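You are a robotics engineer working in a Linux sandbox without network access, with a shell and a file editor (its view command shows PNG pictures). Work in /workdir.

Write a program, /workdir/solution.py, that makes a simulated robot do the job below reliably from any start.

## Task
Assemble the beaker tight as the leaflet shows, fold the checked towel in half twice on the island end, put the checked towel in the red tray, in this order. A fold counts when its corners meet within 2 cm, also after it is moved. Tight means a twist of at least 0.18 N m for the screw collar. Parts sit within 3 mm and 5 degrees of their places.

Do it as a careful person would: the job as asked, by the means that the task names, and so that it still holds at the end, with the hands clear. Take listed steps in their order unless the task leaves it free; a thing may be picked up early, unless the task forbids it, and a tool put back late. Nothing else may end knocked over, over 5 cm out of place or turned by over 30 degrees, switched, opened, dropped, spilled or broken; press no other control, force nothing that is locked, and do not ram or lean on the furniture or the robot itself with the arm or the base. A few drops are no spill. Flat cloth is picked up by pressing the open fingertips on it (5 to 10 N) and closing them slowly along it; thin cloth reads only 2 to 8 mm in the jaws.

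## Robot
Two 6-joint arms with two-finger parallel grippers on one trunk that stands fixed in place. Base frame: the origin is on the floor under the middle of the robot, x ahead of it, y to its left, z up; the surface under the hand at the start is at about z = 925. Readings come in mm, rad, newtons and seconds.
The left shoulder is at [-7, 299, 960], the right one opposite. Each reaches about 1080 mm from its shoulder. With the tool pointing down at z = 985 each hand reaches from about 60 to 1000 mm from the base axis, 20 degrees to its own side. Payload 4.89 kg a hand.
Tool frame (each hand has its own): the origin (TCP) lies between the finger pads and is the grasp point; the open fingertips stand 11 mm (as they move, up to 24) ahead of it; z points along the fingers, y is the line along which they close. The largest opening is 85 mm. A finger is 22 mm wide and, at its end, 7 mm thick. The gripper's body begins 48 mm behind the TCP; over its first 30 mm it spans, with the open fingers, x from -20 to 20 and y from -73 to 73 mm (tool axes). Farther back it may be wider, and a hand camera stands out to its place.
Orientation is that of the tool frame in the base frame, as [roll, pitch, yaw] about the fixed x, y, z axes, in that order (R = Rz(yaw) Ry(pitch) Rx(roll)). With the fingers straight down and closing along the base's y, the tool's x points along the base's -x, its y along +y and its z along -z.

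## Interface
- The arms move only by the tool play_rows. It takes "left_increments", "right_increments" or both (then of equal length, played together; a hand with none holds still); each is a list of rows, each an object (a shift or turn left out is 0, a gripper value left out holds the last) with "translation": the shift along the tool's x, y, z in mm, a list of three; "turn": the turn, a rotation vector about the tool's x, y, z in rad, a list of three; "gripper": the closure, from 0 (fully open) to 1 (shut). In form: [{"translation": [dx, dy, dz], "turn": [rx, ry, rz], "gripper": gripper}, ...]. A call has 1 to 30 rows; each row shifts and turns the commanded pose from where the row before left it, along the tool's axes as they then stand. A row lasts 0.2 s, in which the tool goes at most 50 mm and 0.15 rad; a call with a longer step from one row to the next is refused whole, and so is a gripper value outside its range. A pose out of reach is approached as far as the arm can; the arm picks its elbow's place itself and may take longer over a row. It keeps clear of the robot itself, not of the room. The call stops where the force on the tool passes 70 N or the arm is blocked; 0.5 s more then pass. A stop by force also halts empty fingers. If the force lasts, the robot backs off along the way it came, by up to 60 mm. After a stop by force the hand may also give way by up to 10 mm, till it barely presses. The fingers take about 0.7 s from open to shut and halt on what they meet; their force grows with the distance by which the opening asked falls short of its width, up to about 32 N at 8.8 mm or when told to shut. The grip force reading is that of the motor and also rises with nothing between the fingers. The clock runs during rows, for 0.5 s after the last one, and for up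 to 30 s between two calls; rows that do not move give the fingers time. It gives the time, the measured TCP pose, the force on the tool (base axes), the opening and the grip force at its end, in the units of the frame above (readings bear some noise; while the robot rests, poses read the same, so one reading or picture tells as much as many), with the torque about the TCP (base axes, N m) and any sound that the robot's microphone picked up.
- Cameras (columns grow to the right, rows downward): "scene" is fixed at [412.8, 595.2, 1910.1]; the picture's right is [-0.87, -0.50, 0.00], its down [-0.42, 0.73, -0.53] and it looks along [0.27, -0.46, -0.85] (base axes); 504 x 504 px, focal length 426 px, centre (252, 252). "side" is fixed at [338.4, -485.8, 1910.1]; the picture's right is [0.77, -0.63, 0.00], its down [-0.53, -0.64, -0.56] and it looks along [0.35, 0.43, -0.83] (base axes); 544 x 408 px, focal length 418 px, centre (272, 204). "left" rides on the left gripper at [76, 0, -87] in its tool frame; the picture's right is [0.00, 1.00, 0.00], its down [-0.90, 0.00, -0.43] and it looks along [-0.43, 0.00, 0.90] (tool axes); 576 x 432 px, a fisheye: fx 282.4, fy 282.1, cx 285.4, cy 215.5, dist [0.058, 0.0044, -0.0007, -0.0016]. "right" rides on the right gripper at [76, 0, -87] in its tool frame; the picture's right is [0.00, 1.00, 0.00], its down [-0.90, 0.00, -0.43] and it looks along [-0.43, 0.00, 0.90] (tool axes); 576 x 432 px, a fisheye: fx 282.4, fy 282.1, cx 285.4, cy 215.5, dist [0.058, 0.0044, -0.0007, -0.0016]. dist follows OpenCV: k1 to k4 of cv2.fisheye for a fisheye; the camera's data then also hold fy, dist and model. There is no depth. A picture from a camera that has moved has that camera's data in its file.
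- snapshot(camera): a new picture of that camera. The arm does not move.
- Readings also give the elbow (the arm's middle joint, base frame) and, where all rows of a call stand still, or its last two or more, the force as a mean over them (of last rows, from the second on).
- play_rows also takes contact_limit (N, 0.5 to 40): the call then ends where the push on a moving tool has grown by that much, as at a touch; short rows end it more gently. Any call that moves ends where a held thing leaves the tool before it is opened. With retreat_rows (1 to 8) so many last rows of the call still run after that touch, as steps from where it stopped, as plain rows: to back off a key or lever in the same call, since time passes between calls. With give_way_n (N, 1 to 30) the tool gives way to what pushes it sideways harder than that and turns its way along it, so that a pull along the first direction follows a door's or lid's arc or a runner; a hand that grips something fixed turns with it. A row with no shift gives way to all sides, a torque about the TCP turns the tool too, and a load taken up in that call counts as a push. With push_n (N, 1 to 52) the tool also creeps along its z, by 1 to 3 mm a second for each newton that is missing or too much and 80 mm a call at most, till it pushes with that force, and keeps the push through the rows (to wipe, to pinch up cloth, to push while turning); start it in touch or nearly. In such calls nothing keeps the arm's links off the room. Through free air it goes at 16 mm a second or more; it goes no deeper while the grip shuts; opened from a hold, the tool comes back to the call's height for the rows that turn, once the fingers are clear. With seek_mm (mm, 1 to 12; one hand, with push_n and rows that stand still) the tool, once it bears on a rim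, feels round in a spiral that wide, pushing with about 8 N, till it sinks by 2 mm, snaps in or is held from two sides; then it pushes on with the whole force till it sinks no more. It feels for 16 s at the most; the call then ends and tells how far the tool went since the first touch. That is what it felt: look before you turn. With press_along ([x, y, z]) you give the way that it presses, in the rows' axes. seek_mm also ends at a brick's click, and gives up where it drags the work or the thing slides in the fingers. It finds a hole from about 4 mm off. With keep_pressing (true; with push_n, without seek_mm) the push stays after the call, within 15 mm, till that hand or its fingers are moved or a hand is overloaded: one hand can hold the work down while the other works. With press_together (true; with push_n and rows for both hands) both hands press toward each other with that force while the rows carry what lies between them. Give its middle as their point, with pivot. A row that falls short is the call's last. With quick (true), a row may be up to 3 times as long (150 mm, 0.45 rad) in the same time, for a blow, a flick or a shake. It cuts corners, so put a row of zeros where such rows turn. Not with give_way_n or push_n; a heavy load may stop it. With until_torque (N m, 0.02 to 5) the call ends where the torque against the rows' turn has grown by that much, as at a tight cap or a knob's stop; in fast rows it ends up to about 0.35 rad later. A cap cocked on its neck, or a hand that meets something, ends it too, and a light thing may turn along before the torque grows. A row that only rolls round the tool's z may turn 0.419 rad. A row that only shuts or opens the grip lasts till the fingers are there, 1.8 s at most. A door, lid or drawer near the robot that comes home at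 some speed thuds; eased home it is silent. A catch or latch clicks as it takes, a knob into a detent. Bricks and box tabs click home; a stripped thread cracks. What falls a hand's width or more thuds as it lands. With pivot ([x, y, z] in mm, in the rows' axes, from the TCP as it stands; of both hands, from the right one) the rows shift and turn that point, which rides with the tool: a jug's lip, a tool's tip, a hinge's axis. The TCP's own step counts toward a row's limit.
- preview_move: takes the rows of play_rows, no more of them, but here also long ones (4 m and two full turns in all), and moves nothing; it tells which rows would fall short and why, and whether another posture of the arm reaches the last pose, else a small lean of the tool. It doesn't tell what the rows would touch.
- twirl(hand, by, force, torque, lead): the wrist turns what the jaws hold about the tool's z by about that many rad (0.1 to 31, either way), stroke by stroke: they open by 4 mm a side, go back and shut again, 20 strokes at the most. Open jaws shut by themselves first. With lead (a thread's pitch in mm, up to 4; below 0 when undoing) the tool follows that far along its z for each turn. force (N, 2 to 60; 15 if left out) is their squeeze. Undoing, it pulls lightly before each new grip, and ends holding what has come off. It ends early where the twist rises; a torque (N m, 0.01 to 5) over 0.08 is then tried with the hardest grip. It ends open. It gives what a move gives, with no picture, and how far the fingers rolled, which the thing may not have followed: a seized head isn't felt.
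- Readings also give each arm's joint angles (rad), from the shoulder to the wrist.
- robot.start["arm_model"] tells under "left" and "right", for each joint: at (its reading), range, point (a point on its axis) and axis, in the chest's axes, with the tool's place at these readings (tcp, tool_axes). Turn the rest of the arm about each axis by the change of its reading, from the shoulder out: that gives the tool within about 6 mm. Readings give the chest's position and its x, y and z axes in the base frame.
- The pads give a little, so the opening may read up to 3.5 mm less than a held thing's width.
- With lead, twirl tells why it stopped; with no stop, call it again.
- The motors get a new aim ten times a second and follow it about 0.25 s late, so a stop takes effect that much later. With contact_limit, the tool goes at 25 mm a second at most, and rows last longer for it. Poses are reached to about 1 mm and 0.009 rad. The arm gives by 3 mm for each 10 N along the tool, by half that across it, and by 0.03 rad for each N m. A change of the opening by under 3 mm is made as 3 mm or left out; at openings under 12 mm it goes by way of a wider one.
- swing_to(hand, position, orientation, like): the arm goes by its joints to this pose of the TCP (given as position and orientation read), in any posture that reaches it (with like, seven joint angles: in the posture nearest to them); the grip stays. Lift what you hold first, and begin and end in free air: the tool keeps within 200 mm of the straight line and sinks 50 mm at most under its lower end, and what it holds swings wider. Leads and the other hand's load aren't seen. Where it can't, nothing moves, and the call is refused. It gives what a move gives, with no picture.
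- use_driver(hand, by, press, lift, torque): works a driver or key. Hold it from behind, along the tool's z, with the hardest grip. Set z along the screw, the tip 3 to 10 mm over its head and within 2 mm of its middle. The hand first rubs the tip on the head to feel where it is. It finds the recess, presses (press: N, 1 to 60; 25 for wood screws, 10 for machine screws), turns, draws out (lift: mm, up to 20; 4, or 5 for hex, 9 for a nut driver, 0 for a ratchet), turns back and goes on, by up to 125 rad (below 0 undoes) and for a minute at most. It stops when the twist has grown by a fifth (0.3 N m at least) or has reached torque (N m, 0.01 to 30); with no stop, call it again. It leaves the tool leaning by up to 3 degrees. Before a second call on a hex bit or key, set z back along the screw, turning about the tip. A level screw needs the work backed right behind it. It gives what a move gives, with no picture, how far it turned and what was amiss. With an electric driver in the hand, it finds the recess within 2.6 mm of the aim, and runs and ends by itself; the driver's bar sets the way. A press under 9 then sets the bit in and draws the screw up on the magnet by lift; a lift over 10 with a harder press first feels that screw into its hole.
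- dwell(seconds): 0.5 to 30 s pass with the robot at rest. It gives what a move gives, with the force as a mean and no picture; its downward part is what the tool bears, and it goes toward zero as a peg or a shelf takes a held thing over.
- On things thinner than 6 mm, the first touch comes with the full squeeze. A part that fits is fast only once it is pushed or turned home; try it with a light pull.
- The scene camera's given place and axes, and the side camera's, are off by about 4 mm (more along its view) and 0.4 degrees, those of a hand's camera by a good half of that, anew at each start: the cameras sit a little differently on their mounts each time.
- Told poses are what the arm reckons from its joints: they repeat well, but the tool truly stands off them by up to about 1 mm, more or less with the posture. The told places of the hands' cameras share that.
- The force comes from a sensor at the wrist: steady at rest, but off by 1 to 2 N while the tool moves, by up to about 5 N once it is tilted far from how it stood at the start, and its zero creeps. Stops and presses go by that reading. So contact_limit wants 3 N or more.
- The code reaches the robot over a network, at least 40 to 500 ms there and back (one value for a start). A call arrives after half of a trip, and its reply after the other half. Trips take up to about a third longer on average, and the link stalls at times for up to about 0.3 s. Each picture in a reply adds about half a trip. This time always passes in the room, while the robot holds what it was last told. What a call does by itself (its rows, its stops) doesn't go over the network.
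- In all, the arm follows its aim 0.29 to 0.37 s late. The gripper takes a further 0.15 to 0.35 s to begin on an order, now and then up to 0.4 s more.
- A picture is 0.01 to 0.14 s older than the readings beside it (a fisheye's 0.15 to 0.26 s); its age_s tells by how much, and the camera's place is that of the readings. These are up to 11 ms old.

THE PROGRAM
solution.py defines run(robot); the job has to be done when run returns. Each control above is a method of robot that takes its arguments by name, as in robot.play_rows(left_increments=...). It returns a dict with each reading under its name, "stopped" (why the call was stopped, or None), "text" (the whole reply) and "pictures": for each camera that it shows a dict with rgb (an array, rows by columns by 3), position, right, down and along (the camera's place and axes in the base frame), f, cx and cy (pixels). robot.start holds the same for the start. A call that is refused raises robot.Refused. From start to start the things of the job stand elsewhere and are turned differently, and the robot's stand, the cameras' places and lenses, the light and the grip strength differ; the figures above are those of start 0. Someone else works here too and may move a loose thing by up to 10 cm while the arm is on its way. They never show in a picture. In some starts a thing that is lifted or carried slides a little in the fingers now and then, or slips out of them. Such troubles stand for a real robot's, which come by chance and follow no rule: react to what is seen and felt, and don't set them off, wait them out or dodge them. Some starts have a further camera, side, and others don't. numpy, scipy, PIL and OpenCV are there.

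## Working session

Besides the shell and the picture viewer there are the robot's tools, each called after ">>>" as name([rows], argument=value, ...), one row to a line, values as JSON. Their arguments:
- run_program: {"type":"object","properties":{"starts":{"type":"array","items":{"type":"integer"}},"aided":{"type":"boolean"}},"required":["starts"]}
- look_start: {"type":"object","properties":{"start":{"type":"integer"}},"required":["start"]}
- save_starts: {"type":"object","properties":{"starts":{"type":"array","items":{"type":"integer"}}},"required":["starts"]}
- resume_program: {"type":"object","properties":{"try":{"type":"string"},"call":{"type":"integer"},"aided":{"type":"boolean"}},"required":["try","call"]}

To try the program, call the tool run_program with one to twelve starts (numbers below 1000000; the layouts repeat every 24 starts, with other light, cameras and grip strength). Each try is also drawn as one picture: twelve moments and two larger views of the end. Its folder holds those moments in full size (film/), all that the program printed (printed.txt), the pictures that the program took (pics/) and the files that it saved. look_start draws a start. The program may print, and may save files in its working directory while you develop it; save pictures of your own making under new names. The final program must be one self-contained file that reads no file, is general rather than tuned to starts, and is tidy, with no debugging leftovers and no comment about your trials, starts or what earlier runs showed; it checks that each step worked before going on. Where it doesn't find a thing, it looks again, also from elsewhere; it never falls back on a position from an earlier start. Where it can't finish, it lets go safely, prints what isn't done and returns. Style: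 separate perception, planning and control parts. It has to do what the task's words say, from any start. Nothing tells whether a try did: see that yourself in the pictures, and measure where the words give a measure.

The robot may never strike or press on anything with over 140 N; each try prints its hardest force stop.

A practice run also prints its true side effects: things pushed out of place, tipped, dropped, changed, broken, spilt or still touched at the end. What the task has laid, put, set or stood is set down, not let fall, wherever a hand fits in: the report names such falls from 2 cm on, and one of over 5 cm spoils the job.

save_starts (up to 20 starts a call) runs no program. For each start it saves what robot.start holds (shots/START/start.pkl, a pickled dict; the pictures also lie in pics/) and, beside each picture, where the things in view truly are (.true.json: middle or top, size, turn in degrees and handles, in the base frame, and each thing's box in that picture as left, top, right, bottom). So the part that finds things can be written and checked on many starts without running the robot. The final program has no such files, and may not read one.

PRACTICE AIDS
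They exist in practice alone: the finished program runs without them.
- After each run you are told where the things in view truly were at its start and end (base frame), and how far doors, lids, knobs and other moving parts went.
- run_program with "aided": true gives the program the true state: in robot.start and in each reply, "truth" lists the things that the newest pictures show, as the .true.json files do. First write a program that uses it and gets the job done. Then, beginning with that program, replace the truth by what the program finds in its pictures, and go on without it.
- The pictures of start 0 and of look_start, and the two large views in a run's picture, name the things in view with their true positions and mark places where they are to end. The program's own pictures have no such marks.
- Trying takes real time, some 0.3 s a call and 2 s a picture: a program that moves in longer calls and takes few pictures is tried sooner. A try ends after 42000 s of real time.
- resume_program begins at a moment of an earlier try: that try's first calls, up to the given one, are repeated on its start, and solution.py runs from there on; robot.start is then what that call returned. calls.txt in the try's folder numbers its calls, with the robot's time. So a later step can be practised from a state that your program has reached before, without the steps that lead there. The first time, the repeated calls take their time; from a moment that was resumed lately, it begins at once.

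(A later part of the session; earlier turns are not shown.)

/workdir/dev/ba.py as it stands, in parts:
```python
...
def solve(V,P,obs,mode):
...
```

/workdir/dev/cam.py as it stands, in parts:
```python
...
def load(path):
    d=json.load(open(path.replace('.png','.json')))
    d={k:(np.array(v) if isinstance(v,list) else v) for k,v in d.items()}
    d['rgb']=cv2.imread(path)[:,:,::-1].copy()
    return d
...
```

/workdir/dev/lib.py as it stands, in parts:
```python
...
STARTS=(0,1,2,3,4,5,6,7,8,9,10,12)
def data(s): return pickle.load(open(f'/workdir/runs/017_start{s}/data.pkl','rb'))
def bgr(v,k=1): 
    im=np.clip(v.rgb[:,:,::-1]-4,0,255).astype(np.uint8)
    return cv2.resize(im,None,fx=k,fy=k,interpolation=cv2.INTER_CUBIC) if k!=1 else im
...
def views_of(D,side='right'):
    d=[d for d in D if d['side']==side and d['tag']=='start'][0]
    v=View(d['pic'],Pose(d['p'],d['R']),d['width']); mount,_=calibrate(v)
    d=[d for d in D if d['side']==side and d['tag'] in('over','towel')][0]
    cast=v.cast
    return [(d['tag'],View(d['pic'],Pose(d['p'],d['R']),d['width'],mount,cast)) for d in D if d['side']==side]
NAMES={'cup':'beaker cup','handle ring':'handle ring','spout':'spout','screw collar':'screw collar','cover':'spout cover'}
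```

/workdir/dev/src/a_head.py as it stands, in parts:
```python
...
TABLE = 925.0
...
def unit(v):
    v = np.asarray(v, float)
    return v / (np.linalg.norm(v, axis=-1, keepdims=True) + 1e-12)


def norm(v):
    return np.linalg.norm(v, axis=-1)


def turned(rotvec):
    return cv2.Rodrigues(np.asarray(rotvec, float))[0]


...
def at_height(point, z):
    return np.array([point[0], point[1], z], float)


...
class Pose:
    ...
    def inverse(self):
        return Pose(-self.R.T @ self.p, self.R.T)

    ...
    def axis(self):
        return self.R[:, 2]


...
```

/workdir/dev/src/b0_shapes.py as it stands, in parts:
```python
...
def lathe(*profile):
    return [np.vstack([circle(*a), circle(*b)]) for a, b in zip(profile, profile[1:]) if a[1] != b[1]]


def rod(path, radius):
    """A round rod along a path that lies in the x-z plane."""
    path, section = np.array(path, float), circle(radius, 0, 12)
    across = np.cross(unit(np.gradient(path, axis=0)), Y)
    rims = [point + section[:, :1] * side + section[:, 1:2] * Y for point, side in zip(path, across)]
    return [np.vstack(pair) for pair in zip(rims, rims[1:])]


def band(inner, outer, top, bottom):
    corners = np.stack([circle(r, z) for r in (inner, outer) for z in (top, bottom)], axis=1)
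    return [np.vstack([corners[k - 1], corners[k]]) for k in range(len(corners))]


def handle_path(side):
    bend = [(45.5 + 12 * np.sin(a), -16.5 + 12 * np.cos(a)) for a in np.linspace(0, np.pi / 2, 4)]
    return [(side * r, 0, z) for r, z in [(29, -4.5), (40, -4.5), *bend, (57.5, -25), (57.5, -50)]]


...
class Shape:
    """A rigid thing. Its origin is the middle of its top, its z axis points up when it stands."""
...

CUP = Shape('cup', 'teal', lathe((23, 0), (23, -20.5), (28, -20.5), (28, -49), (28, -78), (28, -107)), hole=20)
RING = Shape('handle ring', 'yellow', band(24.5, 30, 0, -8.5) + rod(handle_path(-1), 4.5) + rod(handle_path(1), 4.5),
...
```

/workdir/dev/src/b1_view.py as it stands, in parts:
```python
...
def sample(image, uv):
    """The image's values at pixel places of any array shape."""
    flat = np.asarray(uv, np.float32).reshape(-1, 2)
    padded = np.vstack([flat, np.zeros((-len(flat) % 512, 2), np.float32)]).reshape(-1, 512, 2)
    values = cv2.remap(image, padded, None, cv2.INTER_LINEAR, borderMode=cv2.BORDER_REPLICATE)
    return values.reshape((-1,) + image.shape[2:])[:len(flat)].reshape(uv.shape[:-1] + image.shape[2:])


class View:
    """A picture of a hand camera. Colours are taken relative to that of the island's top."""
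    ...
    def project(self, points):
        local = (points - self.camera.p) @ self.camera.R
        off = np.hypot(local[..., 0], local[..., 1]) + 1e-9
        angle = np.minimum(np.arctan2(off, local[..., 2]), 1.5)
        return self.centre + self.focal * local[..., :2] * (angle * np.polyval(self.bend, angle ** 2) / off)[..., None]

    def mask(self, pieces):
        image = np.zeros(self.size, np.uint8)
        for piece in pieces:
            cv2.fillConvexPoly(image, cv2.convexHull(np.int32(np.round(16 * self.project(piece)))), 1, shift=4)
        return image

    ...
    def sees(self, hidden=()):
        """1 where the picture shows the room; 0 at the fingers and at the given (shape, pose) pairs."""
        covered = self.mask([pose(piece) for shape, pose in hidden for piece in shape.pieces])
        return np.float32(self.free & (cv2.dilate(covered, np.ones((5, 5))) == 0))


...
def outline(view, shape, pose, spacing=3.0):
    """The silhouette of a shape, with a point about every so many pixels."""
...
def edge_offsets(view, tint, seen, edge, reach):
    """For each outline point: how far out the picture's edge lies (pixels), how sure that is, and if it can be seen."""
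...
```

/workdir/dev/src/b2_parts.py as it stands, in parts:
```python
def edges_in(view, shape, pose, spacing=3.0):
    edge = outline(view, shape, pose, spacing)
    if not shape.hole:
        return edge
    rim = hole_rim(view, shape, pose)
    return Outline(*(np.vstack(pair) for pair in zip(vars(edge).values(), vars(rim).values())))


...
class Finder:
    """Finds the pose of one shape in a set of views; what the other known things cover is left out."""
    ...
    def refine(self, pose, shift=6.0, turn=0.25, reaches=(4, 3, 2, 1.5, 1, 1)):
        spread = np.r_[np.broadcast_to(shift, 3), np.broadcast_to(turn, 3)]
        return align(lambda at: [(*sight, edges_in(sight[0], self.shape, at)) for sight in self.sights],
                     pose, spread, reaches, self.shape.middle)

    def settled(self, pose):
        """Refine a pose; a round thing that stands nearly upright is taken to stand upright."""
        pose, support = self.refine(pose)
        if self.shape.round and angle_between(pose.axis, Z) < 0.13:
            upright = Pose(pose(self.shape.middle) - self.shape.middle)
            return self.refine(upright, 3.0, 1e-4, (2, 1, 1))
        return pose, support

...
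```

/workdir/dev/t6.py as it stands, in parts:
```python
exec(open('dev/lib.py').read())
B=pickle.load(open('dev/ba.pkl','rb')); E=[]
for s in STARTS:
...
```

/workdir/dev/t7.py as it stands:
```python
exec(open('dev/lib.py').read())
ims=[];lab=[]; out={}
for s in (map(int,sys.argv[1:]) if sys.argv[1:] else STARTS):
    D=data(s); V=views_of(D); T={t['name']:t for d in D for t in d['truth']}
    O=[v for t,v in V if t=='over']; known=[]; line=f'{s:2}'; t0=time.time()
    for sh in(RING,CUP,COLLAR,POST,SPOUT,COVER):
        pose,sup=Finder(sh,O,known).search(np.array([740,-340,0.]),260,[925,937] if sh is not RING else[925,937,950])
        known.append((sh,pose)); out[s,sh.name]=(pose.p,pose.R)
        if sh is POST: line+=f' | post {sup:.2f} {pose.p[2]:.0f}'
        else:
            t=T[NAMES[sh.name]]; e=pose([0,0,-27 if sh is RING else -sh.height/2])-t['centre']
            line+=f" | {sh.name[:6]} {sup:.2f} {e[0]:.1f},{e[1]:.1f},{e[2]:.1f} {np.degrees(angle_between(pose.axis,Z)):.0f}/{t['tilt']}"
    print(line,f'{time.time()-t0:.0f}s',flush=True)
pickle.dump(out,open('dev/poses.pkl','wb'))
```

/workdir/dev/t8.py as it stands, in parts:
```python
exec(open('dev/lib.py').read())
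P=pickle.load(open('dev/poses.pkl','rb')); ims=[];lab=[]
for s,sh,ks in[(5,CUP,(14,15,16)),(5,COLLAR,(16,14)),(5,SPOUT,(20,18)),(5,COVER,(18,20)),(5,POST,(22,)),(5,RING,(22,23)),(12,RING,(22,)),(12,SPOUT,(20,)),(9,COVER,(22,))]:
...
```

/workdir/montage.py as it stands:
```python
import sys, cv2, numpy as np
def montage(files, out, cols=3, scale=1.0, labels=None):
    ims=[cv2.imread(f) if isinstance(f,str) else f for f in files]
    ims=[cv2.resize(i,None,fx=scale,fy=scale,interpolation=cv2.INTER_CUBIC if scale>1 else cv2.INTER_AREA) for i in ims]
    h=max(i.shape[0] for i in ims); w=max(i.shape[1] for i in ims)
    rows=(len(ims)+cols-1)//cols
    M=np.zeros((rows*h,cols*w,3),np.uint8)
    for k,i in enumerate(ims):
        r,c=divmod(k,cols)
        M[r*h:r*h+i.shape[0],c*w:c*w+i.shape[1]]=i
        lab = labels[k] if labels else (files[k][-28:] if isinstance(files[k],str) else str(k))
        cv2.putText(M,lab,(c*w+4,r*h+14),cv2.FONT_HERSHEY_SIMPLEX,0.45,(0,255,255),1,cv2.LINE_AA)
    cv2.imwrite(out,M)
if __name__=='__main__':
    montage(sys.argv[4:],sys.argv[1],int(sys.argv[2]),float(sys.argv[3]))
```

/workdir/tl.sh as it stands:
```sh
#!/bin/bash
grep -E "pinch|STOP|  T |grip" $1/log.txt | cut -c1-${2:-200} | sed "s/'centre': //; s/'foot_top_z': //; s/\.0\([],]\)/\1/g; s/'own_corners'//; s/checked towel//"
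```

View /workdir/v/a.png

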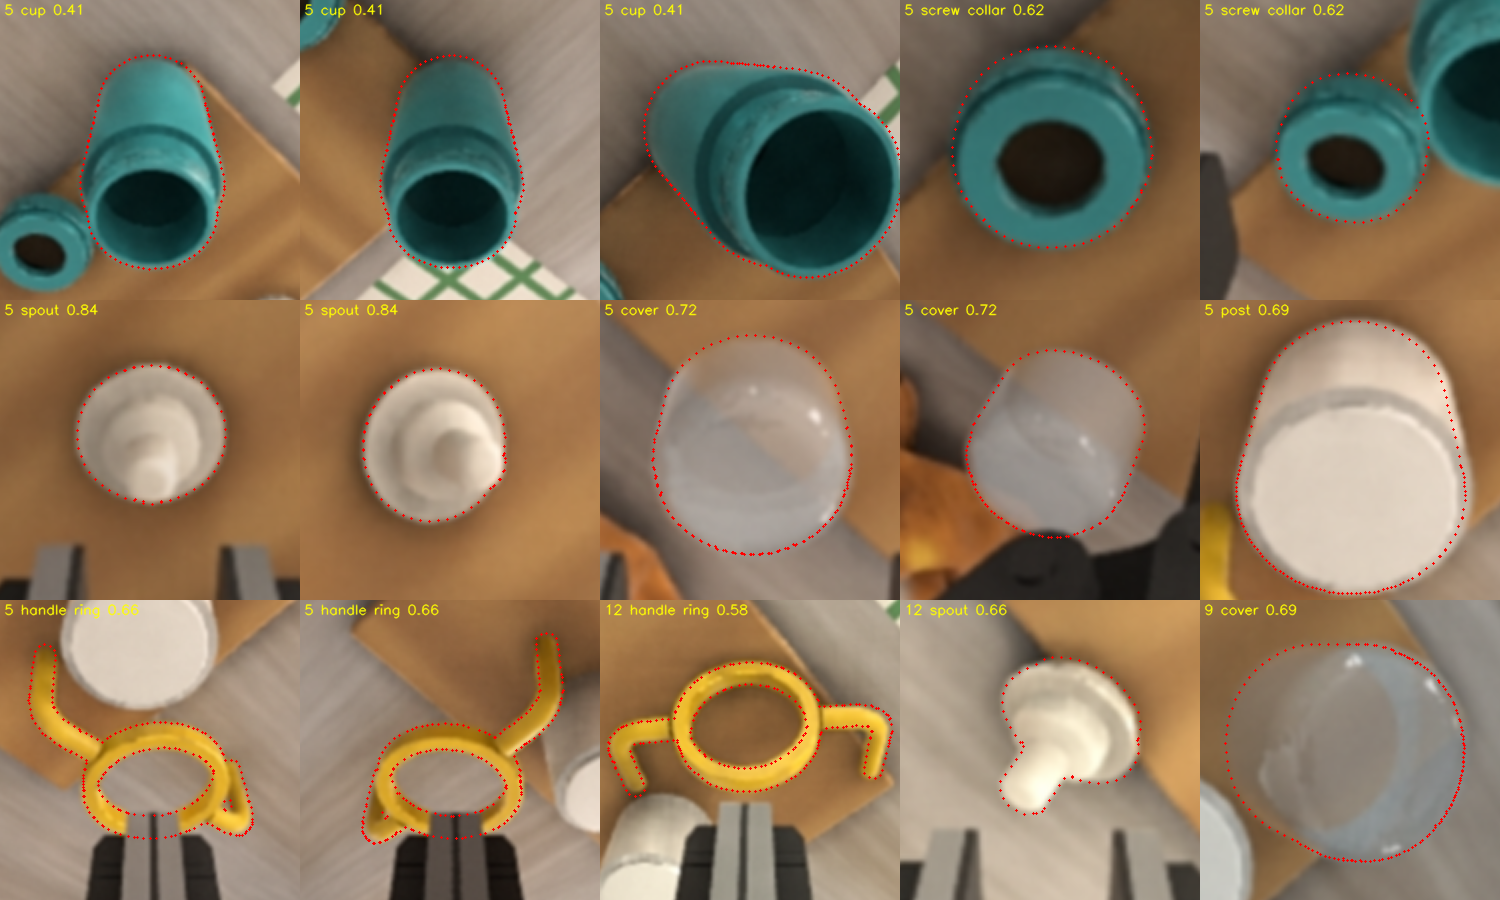

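```bash
cd /workdir && cat > dev/t9.py <<'E'
exec(open('dev/lib.py').read())
from scipy.optimize import least_squares
P=pickle.load(open('dev/poses.pkl','rb')); B=pickle.load(open('dev/ba.pkl','rb'))
NOM=Pose(np.array([76.,0,-87]),turned(np.array([-348.3,-349.2,1543.])/1000))
res={sh.name:[] for sh in(CUP,RING,SPOUT,COLLAR,COVER,POST)}
for s in(0,1,3,4,5,7,8,9,10,12):
    D=data(s); x=B[s,'right'][0]; V=views_of(D); W=[v for t,v in V if t not in('start','cal')]
    for (t,v),d in zip(V,[d for d in D if d['side']=='right']):
        v.camera=View(d['pic'],v.tool,85).camera@Pose(x[:3],turned(x[3:]/1000))
    for sh in(CUP,RING,SPOUT,COLLAR,COVER,POST):
        known=[(o,Pose(*P[s,o.name])) for o in(CUP,RING,SPOUT,COLLAR,COVER,POST) if o is not sh]
        F=Finder(sh,W,known); pose,sup=F.settled(Pose(*P[s,sh.name]))
        if sh.round and pose.axis[2]>.999:
            z0=pose.p[2]-sh.height
            pose,sup=F.refine(Pose(at_height(pose.p,937+sh.height)),[2,2,1e-3],1e-4,(2,1.5,1))
        elif sh.round: continue
        else: z0=0
        for v,tint,seen in F.sights:
            if norm(v.camera.p-pose.p)>300: continue
            e=edges_in(v,sh,pose); o,su,vis=edge_offsets(v,tint,seen,e,2.0); L=pose.inverse()(e.points); k=(su>.5)&vis
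            mm=o*norm(e.points-v.camera.p)/282
            res[sh.name].append(np.c_[np.hypot(L[:,0],L[:,1]),L[:,2],mm,np.full(len(mm),z0)][k])
for n,r in res.items():
    r=np.vstack(r); print(n,'foot',np.mean(r[:,3]).round(2)); key=np.c_[np.round(r[:,0]/3),np.round(r[:,1]/(6 if n in('cup','post','handle ring') else 3))]
    out=[]
    for k in np.unique(key,axis=0):
        m=(key==k).all(1)
        if m.sum()>25: out.append((r[m,1].mean(),'r%.1f z%.1f: %+.2f (%d)'%(r[m,0].mean(),r[m,1].mean(),np.median(r[m,2]),m.sum())))
    print('  ','; '.join(t for _,t in sorted(out,reverse=True)))
E
python dev/t9.py
```

```text
cup foot 936.25
   r22.9 z-0.0: -0.29 (2373); r23.0 z-5.6: +0.28 (41); r27.9 z-20.5: -0.58 (1568); r28.0 z-24.0: -0.06 (200); r28.0 z-30.0: -0.08 (206); r28.0 z-36.0: -0.15 (207); r28.0 z-41.9: -0.27 (220); r27.9 z-48.8: -0.24 (771); r28.0 z-54.1: -0.50 (159); r28.0 z-60.0: -0.53 (174); r28.0 z-66.0: -0.64 (177); r28.0 z-72.0: -0.69 (170); r27.9 z-78.0: -0.62 (662); r28.0 z-84.0: -0.89 (128); r28.0 z-89.8: -0.99 (116); r28.0 z-95.8: -1.04 (107); r28.0 z-102.0: -1.25 (92); r27.9 z-107.0: -1.84 (1271)
handle ring foot 0.0
   r24.4 z-0.0: +0.19 (475); r29.9 z-0.3: -0.03 (644); r45.4 z-1.6: -0.23 (71); r39.3 z-1.7: +0.05 (74); r35.8 z-1.7: +0.20 (40); r42.1 z-1.8: -0.11 (47); r47.7 z-1.9: -0.19 (41); r33.2 z-1.9: +0.12 (26); r53.6 z-2.5: -1.53 (56); r53.8 z-4.5: -0.62 (75); r51.1 z-5.5: -0.17 (63); r48.1 z-6.5: +0.01 (44); r45.1 z-6.6: +0.00 (52); r39.3 z-6.8: -0.22 (72); r56.9 z-6.9: -0.63 (47); r35.9 z-7.0: -0.36 (43); r42.0 z-7.1: -0.13 (46); r33.0 z-7.2: -0.63 (33); r29.9 z-7.9: +0.00 (783); r59.3 z-8.5: -1.49 (85); r24.4 z-8.5: +0.44 (373); r57.6 z-10.1: -0.67 (49); r51.3 z-10.8: +0.49 (27); r60.0 z-12.2: -0.65 (57); r53.5 z-12.3: +0.53 (50); r60.6 z-17.3: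 -0.70 (111); r53.9 z-17.8: +0.42 (57); r60.8 z-24.2: -0.60 (95); r54.0 z-24.3: +0.61 (92); r60.7 z-30.0: -0.54 (64); r54.1 z-30.1: +0.45 (66); r60.8 z-36.1: -0.67 (61); r54.0 z-36.1: +0.46 (58); r60.7 z-42.0: -0.83 (60); r53.9 z-42.1: +0.52 (59); r60.4 z-48.8: -1.33 (107); r54.0 z-48.9: -0.06 (111); r61.8 z-49.5: -1.75 (36); r57.0 z-49.6: -1.15 (53)
spout foot 936.94
   r5.7 z-0.3: -0.09 (42); r7.2 z-2.0: -0.20 (463); r22.4 z-29.5: +0.01 (1370); r22.4 z-32.0: -0.08 (884); r19.4 z-40.0: -0.69 (493)
screw collar foot 936.36
   r26.4 z-0.0: -0.42 (1328); r16.0 z-0.0: +0.84 (1400); r28.9 z-7.0: -0.17 (1653); r29.0 z-9.0: +0.27 (50); r29.0 z-11.7: +0.34 (56); r29.0 z-15.0: +0.21 (59); r29.0 z-17.9: +0.29 (53); r28.9 z-21.5: -0.29 (1476)
cover foot 938.58
   r22.9 z-3.0: +0.99 (830); r26.9 z-9.0: +0.72 (2386); r27.6 z-11.9: +0.47 (52); r28.4 z-16.0: -0.16 (1369); r28.5 z-17.9: -0.81 (32); r28.5 z-24.0: -0.89 (28); r28.5 z-27.3: -0.67 (32); r28.5 z-30.0: -0.91 (26); r28.5 z-33.1: -0.64 (34); r28.5 z-36.2: -0.93 (28); r28.5 z-38.9: -0.79 (30); r28.5 z-41.7: -1.03 (29); r28.5 z-42.1: -0.57 (27); r28.4 z-44.0: -0.38 (1298)
post foot 937.83
   r24.8 z-1.9: +0.72 (1966); r25.0 z-6.1: +0.93 (79); r25.0 z-12.0: +0.95 (82); r25.0 z-18.0: +1.07 (76); r25.0 z-24.0: +1.10 (87); r25.0 z-30.2: +1.05 (98); r25.0 z-36.2: +1.05 (83); r25.0 z-41.9: +0.94 (90); r25.0 z-48.1: +0.95 (97); r24.9 z-53.0: +0.40 (852)
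```

```bash
cd /workdir && python - <<'E'
s=open('dev/src/b0_shapes.py').read()
a=s.index("CUP = Shape")
s=s[:a]+'''CUP = Shape('cup', 'teal', lathe((22.7, 0), (23.2, -20.5), (27, -20.5), (27.9, -23), (27.7, -50), (27.2, -78),
                                 (26.6, -104), (25.8, -107)))
RING = Shape('handle ring', 'yellow', band(24.3, 30, 0, -8.5) + rod(handle_path(-1), 4.5) + rod(handle_path(1), 4.5),
             tilts=(0, 55), round=False)
SPOUT = Shape('spout', 'white', lathe((5.5, 0), (7.1, -2), (7.25, -17), (12, -22), (14.5, -29.5), (22.5, -29.5),
                                      (22.5, -32), (19, -32), (18.9, -40)), tilts=(0, 33))
COLLAR = Shape('screw collar', 'teal', lathe((26.1, 0), (26.4, -7), (28.8, -7), (28.8, -21.5)), tilts=(0, 19), hole=15.2)
COVER = Shape('cover', 'clear', lathe((19, 0), (24.3, -3), (27.3, -8), (27.9, -14), (28, -44)), tilts=(0, 19))
POST = Shape('post', 'white', lathe((24, 0), (26, -2), (25.8, -53)))

'''
s=s.replace("bend = [(45.5 + 12 * np.sin(a), -16.5 + 12 * np.cos(a))","bend = [(43 + 14 * np.sin(a), -18.5 + 14 * np.cos(a))").replace("[(29, -4.5), (40, -4.5), *bend, (57.5, -25), (57.5, -50)]","[(29, -4.5), (39, -4.5), *bend, (57, -25), (57, -49)]")
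open('dev/src/b0_shapes.py','w').write(s)
E
python dev/t9.py | cut -c1-900
cat > dev/t10.py <<'E'
exec(open('dev/lib.py').read())
ims=[];lab=[]
for s in(0,3,5,8,9,12):
    D=data(s); V=views_of(D,'left')
    for t,v in V[1:3]: ims.append(bgr(v)[:360]); lab.append(str(s))
montage(ims,'v/a.png',4,.68,lab)
E
python dev/t10.py
```

```text
cup foot 936.74
   r22.6 z-0.0: -0.01 (2415); r22.8 z-5.4: +0.36 (54); r26.9 z-20.5: -0.34 (107); r27.8 z-23.1: -0.01 (3406); r27.8 z-29.9: +0.11 (196); r27.8 z-36.0: +0.07 (209); r27.8 z-42.0: +0.00 (207); r27.6 z-49.5: +0.08 (868); r27.6 z-54.0: -0.11 (165); r27.5 z-59.9: -0.07 (166); r27.4 z-65.9: -0.02 (171); r27.3 z-71.9: +0.00 (165); r27.1 z-78.0: +0.19 (697); r27.1 z-84.1: +0.05 (125); r26.9 z-90.0: +0.16 (114); r26.8 z-96.1: +0.16 (104); r26.5 z-103.9: +0.25 (1756); r25.7 z-107.0: -0.46 (568)
handle ring foot 0.0
   r24.2 z-0.0: +0.07 (471); r29.9 z-0.3: -0.09 (641); r36.0 z-1.6: -0.02 (45); r33.0 z-1.7: +0.10 (31); r39.0 z-1.7: -0.14 (61); r44.5 z-1.8: -0.15 (64); r42.2 z-1.8: -0.29 (47); r51.8 z-2.6: -0.34 (50); r51.2 z-4.4: -0.24 (77); r48.0 z-5.8: -0.00 (58); r54.1 z-6.1: -0.01 (60); r42.4 z-6.7: +0.02 (58); r39.2 z-6.9: -0.08 (66); r36.2 z-7.0: -0.30 (43); r33.1 z-7.2: -0.42 (37); r45.0 z-7.2: -0.04 (38); r56.9 z-7.8: -0.10 (26); r29.9 z-7.9: -0.02 (771); r24.2 z-8.5: +0.31 (365); r59.1 z-10.7: -0.39 (91); r57.5 z-10.9: -0.22 (89); r51.1 z-11.5: -0.03 (46); r53.7 z-12.4: +0.11 (28); r60.3 z-18.0: -0.45 (128); r53.4 z-18.3: +0.20 (52); r60.5 z-24.3: -0.53 (115); r53.5 z-24.4: +0.38 (97); r60.4 z-30.1: -0.52 (72); r53.6 z-30.2: +0.37 (64); r53.3 z-36.0: +0.28 (56); r60.5 z-36.1: -0.66 (71); r53.3 z-42.1: +0.34 (61); r60.6 z-42.2: -0.70 (72); r53.6 z-48.3: -0.03 (110); r60.4 z-48.4: -0.96 (122)
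spout foot 937.03
   r5.6 z-0.2: -0.04 (49); r7.1 z-2.0: -0.04 (432); r22.4 z-29.5: +0.01 (1369); r22.4 z-32.0: -0.09 (933); r18.8 z-40.0: -0.93 (284)
screw collar foot 936.81
   r15.2 z0.0: +0.04 (1414); r26.0 z0.0: -0.07 (1204); r28.7 z-7.0: +0.04 (1749); r28.8 z-9.1: +0.58 (58); r28.8 z-11.9: +0.51 (56); r28.8 z-15.2: +0.58 (54); r28.8 z-17.9: +0.49 (59); r28.7 z-21.5: -0.10 (1485)
cover foot 937.25
   r24.2 z-3.0: +0.24 (1274); r26.2 z-6.2: +0.22 (36); r27.2 z-8.0: +0.18 (2594); r27.7 z-12.0: +0.09 (58); r27.8 z-14.1: +0.04 (841); r27.9 z-18.0: -0.20 (50); r27.9 z-20.9: -0.29 (48); r27.9 z-24.2: -0.43 (65); r27.9 z-27.1: -0.27 (35); r28.0 z-29.9: -0.51 (58); r28.0 z-33.0: -0.40 (49); r28.0 z-36.0: -0.83 (51); r28.0 z-38.8: -0.51 (53); r28.0 z-42.1: -0.44 (54); r27.9 z-44.0: -0.10 (1294)
post foot 936.34
   r23.9 z-0.0: -0.60 (140); r25.9 z-2.0: -0.17 (1918); r26.0 z-6.0: +0.06 (75); r26.0 z-12.0: +0.15 (83); r25.9 z-18.0: +0.13 (78); r25.9 z-23.9: +0.21 (85); r25.9 z-30.0: +0.17 (94); r25.9 z-36.1: +0.26 (90); r25.8 z-42.0: +0.26 (90); r25.8 z-48.0: +0.29 (97); r25.7 z-53.0: -0.02 (878)
```

View /workdir/v/a.png

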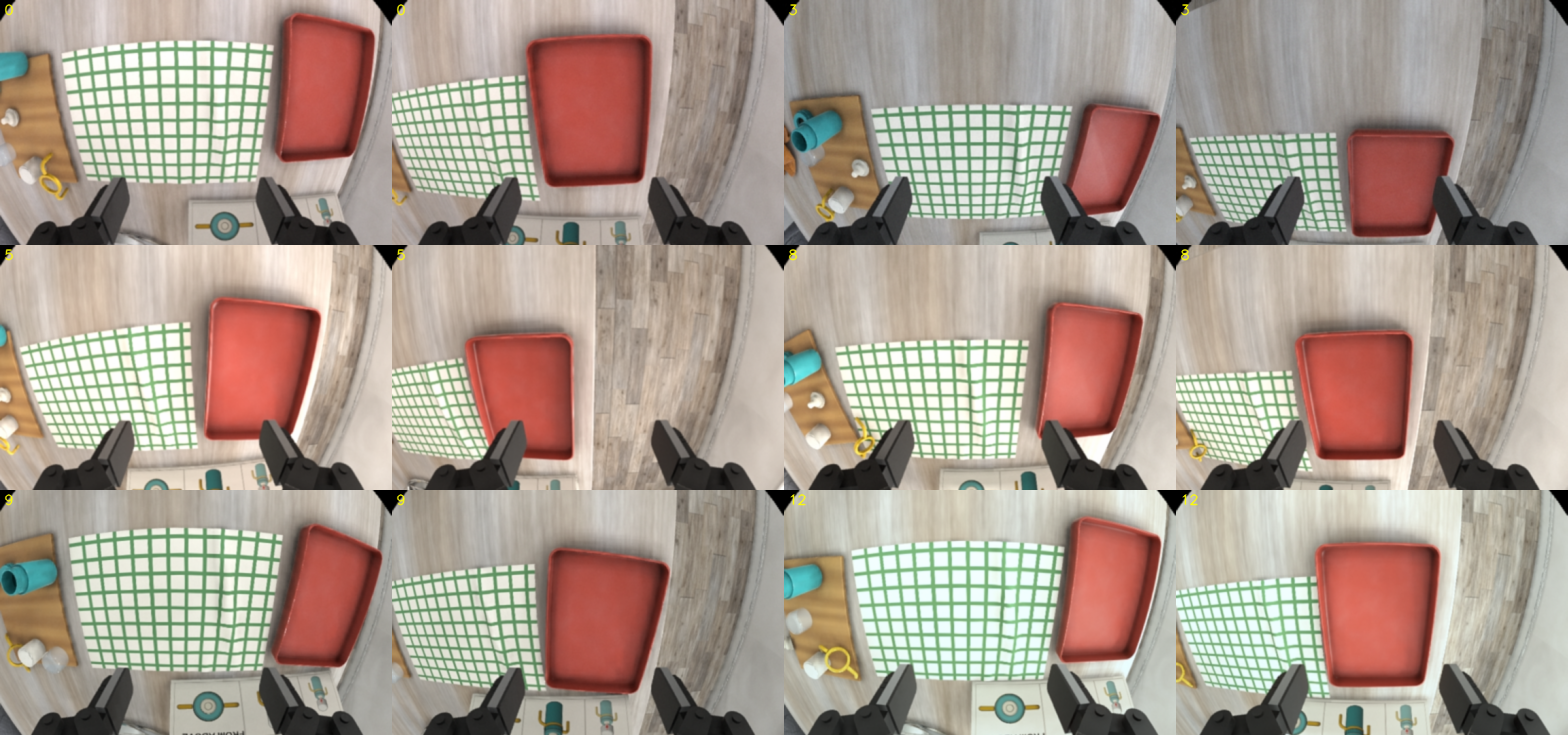

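```bash
cd /workdir && sed -i 's/(57, -25), (57, -49)/(56.7, -25), (56.4, -49)/; s/(19, -32), (18.9, -40)/(19.3, -32), (18.2, -40)/' dev/src/b0_shapes.py
for r in 007 008 009; do echo "== $r"; sed -n '/^def run/,$p' runs/${r}_start1/solution.py | cut -c1-200; done; ./tl.sh runs/008_start1 | cut -c1-170 | head -50
```

```text
== 007
def run(robot):
    g=Rig(robot); h='right'
    g.look('left',[633,-244,1030],down(-np.pi/2,np.radians(55)),260)
    g.play(right_increments=[{}]*8,push_n=12); g.state(h,'push'); g.truth('left',ALL)
    for i in range(6):
        g.play(right_increments=[{'turn':[0,0,0.12]}]*4,push_n=12,until_torque=0.3); g.state(h,'turn'); g.truth('left',['cup','collar'])
== 008
def run(robot):
    g=Rig(robot); h='right'
    for k in range(2):
        g.grip(h,0.15)
        p,R=g.pose(h)
        g.move(h,p+[0,0,0.0],down(-1.0)); g.move(h,p,down(1.5))
        g.grip(h,1.0)
        g.play(right_increments=[{}]*4,push_n=15); g.state(h,'push')
        for i in range(6):
            g.play(right_increments=[{'turn':[0,0,0.1]}]*6+[{}]*3,push_n=15,until_torque=0.35); g.state(h,'turn'); g.truth('left',['cup','collar'])
            if g.last['stopped']: return
== 009
def run(robot):
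    g=Rig(robot); h='right'
    g.play(right_increments=[{}]*8,push_n=35); g.state(h,'push')
    for i in range(8):
        g.play(right_increments=[{'turn':[0,0,0.025]}]*3,push_n=35); g.state(h,'turn'); g.truth('left',['cup','collar'])
    g.play(right_increments=[{'turn':[0,0,0.025]}]*20,push_n=35,until_torque=0.25); g.state(h,'turn'); g.truth('left',['cup','collar'])
    g.grip(h,0.15)
    g.by(h,[0,0,60]); g.move(h,[766,-412,1100],down(0),grip=0); g.snap(h); g.move(h,[767,-413,972],step=20); g.grip(h,1.0); g.by(h,[0,0,170])
    g.move(h,[634,-243,1140],down(0)); g.snap(h); g.snap('left')
    g.move(h,[634,-243,1060],step=3,contact_limit=4); g.truth('left',['cup','cover'])
    for f in (6,10,15,20,30,40):
        g.play(right_increments=[{}]*6,push_n=f); g.state(h,f'push{f}'); g.truth('left',['cover'])
    g.grip(h,0.0); g.by(h,[0,0,70]); g.truth('left',ALL); g.snap(h)
95.0 grip0.15 right [633.1, -243.2, 1056.8] [-3.14, 0, 0.262] F [-0.3, -0.7, 0] M [0.09, -0.04, 0.02] w 72.8 0.0  []
104.6 grip1.00 right [633.1, -243.5, 1056.6] [-3.14, -0.004, -1.644] F [-0.2, -0.5, 0] M [0.06, -0.02, 0.01] w 56.0 37.8  []
   T beaker cup {[634, -243, 990], 'yaw': -84, 'tilt': 0, [937, 1044]}
   T screw collar {[634, -243, 1045], 'yaw': -143, 'tilt': 0, [1034, 1056]}
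   T beaker cup {[634, -243, 990], 'yaw': -84, 'tilt': 0, [937, 1044]}
   T screw collar {[634, -243, 1044], 'yaw': -177, 'tilt': 0, [1033, 1055]}
   T beaker cup {[635, -243, 990], 'yaw': -85, 'tilt': 0, [937, 1044]}
   T screw collar {[634, -243, 1044], 'yaw': 148, 'tilt': 0, [1033, 1055]}
   T beaker cup {[635, -243, 990], 'yaw': -85, 'tilt': 0, [937, 1044]}
   T screw collar {[634, -243, 1044], 'yaw': 114, 'tilt': 1, [1033, 1055]}
   T beaker cup {[635, -243, 990], 'yaw': -85, 'tilt': 0, [937, 1044]}
   T screw collar {[634, -243, 1044], 'yaw': 79, 'tilt': 0, [1033, 1055]}
   T beaker cup {[635, -243, 990], 'yaw': -86, 'tilt': 0, [937, 1044]}
   T screw collar {[634, -243, 1043], 'yaw': 45, 'tilt': 0, [1032, 1054]}
123.0 grip0.15 right [633.8, -243.1, 1054.9] [3.138, -0.004, 1.038] F [0, 0.1, -0.1] M [-0.02, 0.01, 0] w 72.0 0.0  []
131.8 grip1.00 right [633, -243.2, 1054.9] [-3.141, 0.004, -1.639] F [0.2, -0.3, -0.3] M [0.05, 0.03, 0.01] w 56.8 37.8  []
   T beaker cup {[635, -243, 990], 'yaw': -86, 'tilt': 0, [937, 1044]}
   T screw collar {[634, -243, 1043], 'yaw': 8, 'tilt': 0, [1032, 1054]}
   T beaker cup {[634, -243, 990], 'yaw': -87, 'tilt': 0, [937, 1044]}
   T screw collar {[634, -243, 1043], 'yaw': -26, 'tilt': 0, [1032, 1054]}
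   T beaker cup {[635, -243, 990], 'yaw': -87, 'tilt': 0, [937, 1044]}
   T screw collar {[634, -243, 1042], 'yaw': -61, 'tilt': 0, [1031, 1053]}
   T beaker cup {[635, -243, 990], 'yaw': -87, 'tilt': 0, [937, 1044]}
   T screw collar {[634, -244, 1042], 'yaw': -95, 'tilt': 0, [1031, 1053]}
   T beaker cup {[635, -243, 990], 'yaw': -88, 'tilt': 0, [937, 1044]}
   T screw collar {[634, -243, 1042], 'yaw': -130, 'tilt': 1, [1031, 1053]}
   T beaker cup {[634, -243, 990], 'yaw': -113, 'tilt': 0, [937, 1044]}
   T screw collar {[634, -243, 1042], 'yaw': -164, 'tilt': 0, [1031, 1053]}
```

```bash
cd /workdir && grep -v "  T " runs/008_start1/log.txt | cut -c1-190 | sed -n '5,22p'; echo; grep -v "  T " runs/009_start1/log.txt | cut -c1-200 | head -12; grep -h "heard\|STOP" runs/00[6-9]_start1/log.txt | cut -c120-520 | head -8
```

```text
106.1 push right [633.0, -243.4, 1056.5] [-3.136, -0.005, -1.644] F [-1.7, -0.6, 14.5] M [0.04, 0.13, 0.0] w 56.0 37.6  []
108.5 turn right [632.9, -243.3, 1056.2] [-3.135, 0.0, -2.239] F [-1.9, -0.3, 14.8] M [-0.03, 0.16, 0.0] w 56.0 37.1  []
111.1 turn right [633.2, -243.1, 1055.9] [-3.138, 0.002, -2.842] F [-1.3, -0.9, 14.7] M [0.07, 0.16, 0.02] w 56.0 37.5  []
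113.7 turn right [633.5, -243.1, 1055.6] [3.141, 0.002, 2.841] F [-1.7, 0.6, 14.9] M [0.08, 0.25, 0.02] w 56.0 37.0  []
116.2 turn right [633.4, -242.6, 1055.4] [3.14, 0.005, 2.239] F [-0.5, 0.5, 14.9] M [0.2, 0.14, 0.0] w 56.0 37.9  []
118.8 turn right [633.7, -242.9, 1055.1] [3.138, 0.0, 1.639] F [-0.1, 1.4, 14.5] M [0.17, 0.02, 0.0] w 56.0 37.3  []
121.3 turn right [633.8, -243.0, 1054.7] [3.138, -0.004, 1.038] F [0.4, 0.0, 14.2] M [0.11, -0.04, 0.01] w 56.0 37.3  []
123.0 grip0.15 right [633.8, -243.1, 1054.9] [3.138, -0.004, 1.038] F [0.0, 0.1, -0.1] M [-0.02, 0.01, 0.0] w 72.0 0.0  []
125.3 move[ 633.8 -243.1 1054.9] right [633.3, -243.6, 1047.3] [-3.129, 0.004, 2.141] F [0.1, -0.3, 0.2] M [0.05, 0.03, 0.02] w 72.0 0.0  []
129.6 move[ 633.8 -243.1 1054.9] right [633.0, -243.2, 1054.6] [-3.141, 0.004, -1.639] F [0.0, -0.3, 0.0] M [0.04, 0.01, 0.01] w 72.0 0.1  []
131.8 grip1.00 right [633.0, -243.2, 1054.9] [-3.141, 0.004, -1.639] F [0.2, -0.3, -0.3] M [0.05, 0.03, 0.01] w 56.8 37.8  []
133.3 push right [633.5, -243.6, 1053.4] [-3.135, 0.003, -1.639] F [0.5, 0.8, 13.1] M [-0.01, 0.0, 0.0] w 56.3 35.7  []
135.7 turn right [633.7, -243.6, 1053.0] [-3.138, 0.007, -2.237] F [-0.2, -0.1, 14.3] M [0.17, -0.14, 0.01] w 56.3 35.8  []
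138.3 turn right [633.7, -243.7, 1052.5] [-3.14, 0.009, -2.838] F [0.7, 0.3, 14.2] M [0.12, -0.02, 0.02] w 56.3 36.4  []
140.8 turn right [633.7, -243.7, 1052.2] [3.14, 0.007, 2.84] F [-0.7, -1.5, 16.1] M [-0.24, 0.06, 0.01] w 56.3 35.2  []
143.4 turn right [633.8, -243.9, 1052.0] [3.136, 0.004, 2.247] F [-0.3, -0.1, 14.0] M [-0.1, -0.02, 0.02] w 56.3 35.6  []
145.9 turn right [633.7, -243.5, 1051.9] [3.133, 0.0, 1.646] F [0.0, 0.5, 13.7] M [0.05, 0.07, 0.09] w 56.3 36.1  []
149.7 turn right [633.1, -243.3, 1051.6] [3.136, -0.005, 1.047] F [-2.4, -0.9, 16.7] M [0.07, 0.14, 0.02] w 56.3 35.8  []

148.2 push right [633.8, -243.5, 1050.4] [3.131, -0.005, 1.644] F [-1.5, -0.6, 34.8] M [0.07, 0.24, 0.02] w 56.0 35.9  []
149.4 turn right [633.8, -243.5, 1050.4] [3.133, -0.005, 1.572] F [-1.3, -0.9, 35.2] M [0.15, 0.22, 0.17] w 56.0 35.7  []
150.9 turn right [633.8, -243.4, 1050.3] [3.133, -0.005, 1.501] F [-0.9, -3.3, 35.3] M [0.19, 0.17, 0.24] w 56.0 36.1  []
152.3 turn right [633.6, -243.5, 1050.3] [3.133, -0.007, 1.431] F [-1.2, -0.7, 35.1] M [0.1, 0.31, 0.28] w 56.0 35.9  []
153.6 turn right [633.4, -243.6, 1050.3] [3.135, -0.007, 1.356] F [-2.0, -0.5, 35.0] M [0.07, 0.26, 0.28] w 56.0 36.2  []
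155.0 turn right [633.3, -243.5, 1050.3] [3.135, -0.007, 1.281] F [-2.4, -1.0, 35.4] M [0.15, 0.15, 0.32] w 56.0 35.7  []
156.3 turn right [633.6, -243.5, 1050.2] [3.138, -0.005, 1.206] F [-3.5, -1.6, 35.7] M [0.11, 0.33, 0.29] w 56.0 35.6  []
157.8 turn right [633.3, -243.0, 1050.2] [3.138, -0.005, 1.131] F [-4.7, -2.0, 35.4] M [0.12, 0.38, 0.32] w 56.0 35.7  []
159.1 turn right [633.4, -242.8, 1050.1] [3.136, -0.009, 1.054] F [-4.1, 1.0, 35.3] M [0.12, 0.2, 0.36] w 56.0 35.8  []
160.3 turn right [634.3, -243.0, 1050.4] [3.138, -0.009, 1.033] F [-1.7, 0.4, 3.3] M [0.04, 0.09, -0.04] w 56.0 35.6 STOP stopped in row 3 (right hand): the torque grew by the amount asked; the comman
161.7 grip0.15 right [634.3, -243.0, 1049.4] [3.138, -0.009, 1.033] F [-0.2, -0.3, 0.5] M [0.04, -0.02, 0.01] w 72.5 0.0  []
162.7 move[ 634.3 -243.  1109.4] right [634.1, -242.9, 1109.6] [3.138, -0.009, 1.033] F [-0.1, -0.4, -0.1] M [0.06, -0.03, -0.01] w 72.5 0.1  []
 w 59.6 37.2 STOP stopped in row 13 (right hand): the force on the tool changed by as much as was asked; the commanded pose now lies on the row's line, as far along as the tool got ["stopped in row 13 (right hand): the force on the tool changed by as much as was asked; the commanded pose now lies on the row's line, as far along as the tool got"]
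 w 14.8 38.0 STOP stopped in row 11 (right hand): the force on the tool changed by as much as was asked; the commanded pose now lies on the row's line, as far along as the tool got ["stopped in row 11 (right hand): the force on the tool changed by as much as was asked; the commanded pose now lies on the row's line, as far along as the tool got"]
0.01] w 58.0 37.5 STOP stopped in row 21 (right hand): the force on the tool changed by as much as was asked; the commanded pose now lies on the row's line, as far along as the tool got ["stopped in row 21 (right hand): the force on the tool changed by as much as was asked; the commanded pose now lies on the row's line, as far along as the tool got"]
OP stopped in row 3 (right hand): the torque grew by the amount asked; the commanded pose is now the measured one ['stopped in row 3 (right hand): the torque grew by the amount asked; the commanded pose is now the measured one']
w 56.0 38.2 STOP stopped in row 22 (right hand): the force on the tool changed by as much as was asked; the commanded pose now lies on the row's line, as far along as the tool got ["stopped in row 22 (right hand): the force on the tool changed by as much as was asked; the commanded pose now lies on the row's line, as far along as the tool got"]
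heard: snap']
```

```bash
cd /workdir && cat > dev/src/b3_flat.py <<'E'

@dataclass
class Quad:
    """Four corners on the island, anticlockwise from the near right one."""
    corners: np.ndarray

    @property
    def centre(self):
        return self.corners.mean(axis=0)

    @property
    def forward(self):
        return unit(self.corners[1] + self.corners[2] - self.corners[0] - self.corners[3])

    @property
    def leftward(self):
        return np.cross(Z, self.forward)

    @property
    def size(self):
        sides = norm(np.roll(self.corners, -1, axis=0) - self.corners)
        return (sides[:2] + sides[2:]) / 2

    def outside(self, points):
        """How far the points lie outside; below 0 inside."""
        sides = np.roll(self.corners, -1, axis=0) - self.corners
        return np.max([(points - corner) @ unit(np.cross(side, Z)) for corner, side in zip(self.corners, sides)], axis=0)


class PlanView:
    """The island from above at one height, put together from several views."""

    def __init__(self, views, z, cell=2.0):
        self.views, self.z, self.cell = views, z, cell
        xs, ys = np.arange(220, 1120, cell), np.arange(-850, 700, cell)
        self.places = np.stack(np.broadcast_arrays(xs[:, None], ys[None], z), axis=-1).astype(np.float32)
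        self.uv = [view.project(self.places) for view in views]
        self.seen = np.array([sample(view.sees(), uv) > 0.5 for view, uv in zip(views, self.uv)])

    def where(self, test):
        """The cells that pass the test in most of the views that show them."""
        votes = np.array([sample(np.float32(test(view)), uv) for view, uv in zip(self.views, self.uv)])
        return np.uint8((votes * self.seen).sum(axis=0) > 0.51 * self.seen.sum(axis=0))

    def tidied(self, mask, operation, width):
        disc = cv2.getStructuringElement(cv2.MORPH_ELLIPSE, (int(width / self.cell) | 1,) * 2)
        return cv2.morphologyEx(mask, operation, disc, borderType=cv2.BORDER_CONSTANT, borderValue=0)

    @staticmethod
    def largest(mask):
        labels, count = ndimage.label(mask)
        return labels == np.bincount(labels.ravel())[1:].argmax() + 1 if count else np.zeros(mask.shape, bool)

    def rectangle(self, mask):
        corners = cv2.boxPoints(cv2.minAreaRect(np.ascontiguousarray(self.places[mask][:, :2])))
        offsets = corners - corners.mean(axis=0)
        corners = corners[np.argsort(np.arctan2(offsets[:, 1], offsets[:, 0]))]
        first = np.argmin([(corners[k] + corners[k - 1])[0] - (corners[k - 2] + corners[k - 3])[0] for k in range(4)])
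        return Quad(np.c_[np.roll(corners, -first, axis=0), np.full(4, self.z)])


BOARD_TOP = TABLE + 12
TRAY_RIM = TABLE + 35


def find_board(views):
    plan = PlanView(views, BOARD_TOP)
    wood = plan.where(lambda view: (np.abs(view.red - view.blue - 0.55) < 0.22) & (view.blue < -0.2) & (view.red > 0.08))
    wood = plan.largest(plan.tidied(wood, cv2.MORPH_OPEN, 14))
    return plan.rectangle(wood) if wood.sum() * plan.cell ** 2 > 25000 else None


def find_clutter(views):
    """Points on the heap of orange cloth beside the board."""
    plan = PlanView(views, TABLE + 25, 8.0)
    heap = plan.tidied(plan.where(lambda view: (view.red > 0.28) & (view.blue < -0.4)), cv2.MORPH_OPEN, 24)
    return plan.places[plan.tidied(heap, cv2.MORPH_ERODE, 24) > 0] + 20 * Z


def find_tray(views):
    plan = PlanView(views, TRAY_RIM)
    red = plan.where(lambda view: (view.red > 0.3) & (view.blue > -0.3 * view.red))
    red = plan.largest(plan.tidied(red, cv2.MORPH_CLOSE, 10))
    tray = plan.rectangle(red) if red.sum() * plan.cell ** 2 > 8000 else None
    return tray if tray and min(tray.size) > 170 and max(tray.size) < 330 else None


@dataclass
class Cloth(Quad):
    """The towel's outline. fill is the share of the four corners' area that it covers, stray what lies outside."""
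    fill: float
    stray: float
    whole: bool


def find_towel(views, z=TABLE + 2):
    plan = PlanView(views, z, 1.5)
    stripes = plan.where(lambda view: (np.minimum(-view.red, -view.blue) > 0.13) & (view.light > -0.9)
                         & (view.blue > -0.6))
    stripes = plan.tidied(stripes, cv2.MORPH_OPEN, 3)
    cloth = plan.largest(plan.tidied(stripes, cv2.MORPH_CLOSE, 44))
    if cloth.sum() * plan.cell ** 2 < 8000:
        return None
    frame, points = plan.rectangle(cloth), plan.places[cloth & (stripes > 0)]
    lines = []
    for start, end in zip(frame.corners, np.roll(frame.corners, -1, axis=0)):
        along = unit(end - start)
        out = np.cross(along, Z)
        u, v = (points - start) @ along, (points - start) @ out
        bins = np.int32(u / norm(end - start) * max(3, int(norm(end - start) / 38)) * 0.999)
        ends = np.array([(u[bins == k][v[bins == k].argmax()], v[bins == k].max()) for k in np.unique(bins)])
        slope = np.median([(b[1] - a[1]) / (b[0] - a[0]) for a in ends for b in ends if b[0] > a[0] + 25])
        offset = np.median(ends[:, 1] - slope * ends[:, 0]) + plan.cell / 2
        normal = out - slope * along
        lines.append(np.r_[normal[:2], normal @ (start + offset * out)])
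    pairs = [np.array([lines[k - 1], lines[k]]) for k in range(4)]
    quad = Quad(np.array([at_height(np.linalg.solve(pair[:, :2], pair[:, 2]), z) for pair in pairs]))
    depth = quad.outside(plan.places)
    return Cloth(quad.corners, cloth[depth < -12].mean(), max(0.0, np.percentile(depth[cloth], 99.9)),
                 plan.seen.any(axis=0)[np.abs(depth) < 8].mean() > 0.97)

E
cat > dev/t11.py <<'E'
exec(open('dev/lib.py').read())
P=pickle.load(open('dev/poses.pkl','rb'))
for s in STARTS:
    D=data(s); V=views_of(D); L=views_of(D,'left'); T={t['name']:t for d in D for t in d['truth']}
    O=[v for t,v in V if t=='over']; t0=time.time()
    b=find_board(O); cl=find_clutter(O); tb=T.get('drying board')
    tr=find_tray([L[2][1]]); tw=find_towel([L[1][1],L[3][1]]); C=np.array(T['checked towel']['own_corners'])[[1,2,3,0]]
    post=P[s,'post'][0]-b.centre
    print(s,'board',b.size.round(),(b.centre-tb['centre'])[:2].round() if tb else '','post',np.round([post@b.forward,post@b.leftward]),len(cl),
      '| tray',(tr.size.round(),(tr.centre-T['tray']['top'])[:2].round(),round(np.degrees(np.arctan2(tr.forward[1],tr.forward[0]))-90-T['tray']['yaw'],1)) if tr else None,
      '| towel',(tw.corners-C)[:,:2].ravel().round().astype(int),round(tw.fill,2),round(tw.stray,1),tw.whole,f'{time.time()-t0:.1f}s')
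E
python dev/t11.py | sed 's/array//g; s/np.float64//g'
```

```text
0 board [306. 216.] [-1. -1.] post [105.   1.] 221 | tray (([290., 210.]), ([-1., -1.]), (-0.1)) | towel [ 1  0 -4  1 -2 -2  0 -2] 1.0 0.0 True 0.4s
1 board [307. 217.] [-1.  1.] post [112.  -0.] 206 | tray (([290., 209.]), ([-3.,  0.]), (-0.5)) | towel [ 1  3 -4  3 -1 -2 -1  0] 1.0 0.0 True 0.3s
2 board [307. 217.] [ 1. -1.] post [104.   0.] 201 | tray (([289., 211.]), ([-1., -0.]), (0.3)) | towel [ 1  1 -2  1  1 -1  0  0] 1.0 0.0 True 0.2s
3 board [306. 216.] [-1. -0.] post [106.   2.] 166 | tray (([299., 209.]), ([-5., -1.]), (0.2)) | towel [ 1  1 -5  4 -1  0 -1 -2] 1.0 0.0 True 0.3s
4 board [305. 216.] [-2. -1.] post [107.   1.] 196 | tray (([289., 209.]), ([-5., -1.]), (-0.1)) | towel [  1   1 -10  11  -6  -4   0  -2] 1.0 0.0 True 0.2s
5 board [306. 216.] [1. 1.] post [103.  -1.] 239 | tray (([291., 212.]), ([-3.,  0.]), (-0.5)) | towel [ 1  2 -4  5 -2 -1  1  0] 1.0 0.0 True 0.3s
6 board [306. 216.] [-3.  0.] post [106.  -1.] 215 | tray (([290., 210.]), ([-4.,  1.]), (-0.5)) | towel [-2  3 -5  1 -3  0 -2 -1] 1.0 0.0 True 0.2s
7 board [307. 217.] [-1. -1.] post [104.   0.] 221 | tray (([292., 210.]), ([ 0., -1.]), (0.0)) | towel [ 3  0 -3  0  6 -8  2 -1] 0.99 0.0 False 0.3s
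8 board [308. 218.] [-2. -2.] post [105.  -0.] 223 | tray (([292., 209.]), ([-2., -1.]), (0.4)) | towel [ 1  0 -7 13  2 -4  0 -1] 0.99 0.5 False 0.3s
9 board [267. 216.] [-21.   0.] post [125.   1.] 210 | tray (([291., 210.]), ([-1., -1.]), (-0.2)) | towel [ 0  0 -3  4 -1 -3 -1 -1] 1.0 0.0 True 0.3s
10 board [308. 216.] [-2.  1.] post [106.  -1.] 245 | tray (([289., 211.]), ([-1.,  1.]), (0.5)) | towel [ 2  0 -4  3 -2 -2 -1 -2] 1.0 0.0 True 0.3s
12 board [308. 218.] [ 1. -2.] post [104.   1.] 238 | tray (([290., 210.]), ([-1., -1.]), (0.6)) | towel [ 1  0 -3  1  3 -1  0 -2] 1.0 0.0 True 0.3s
```

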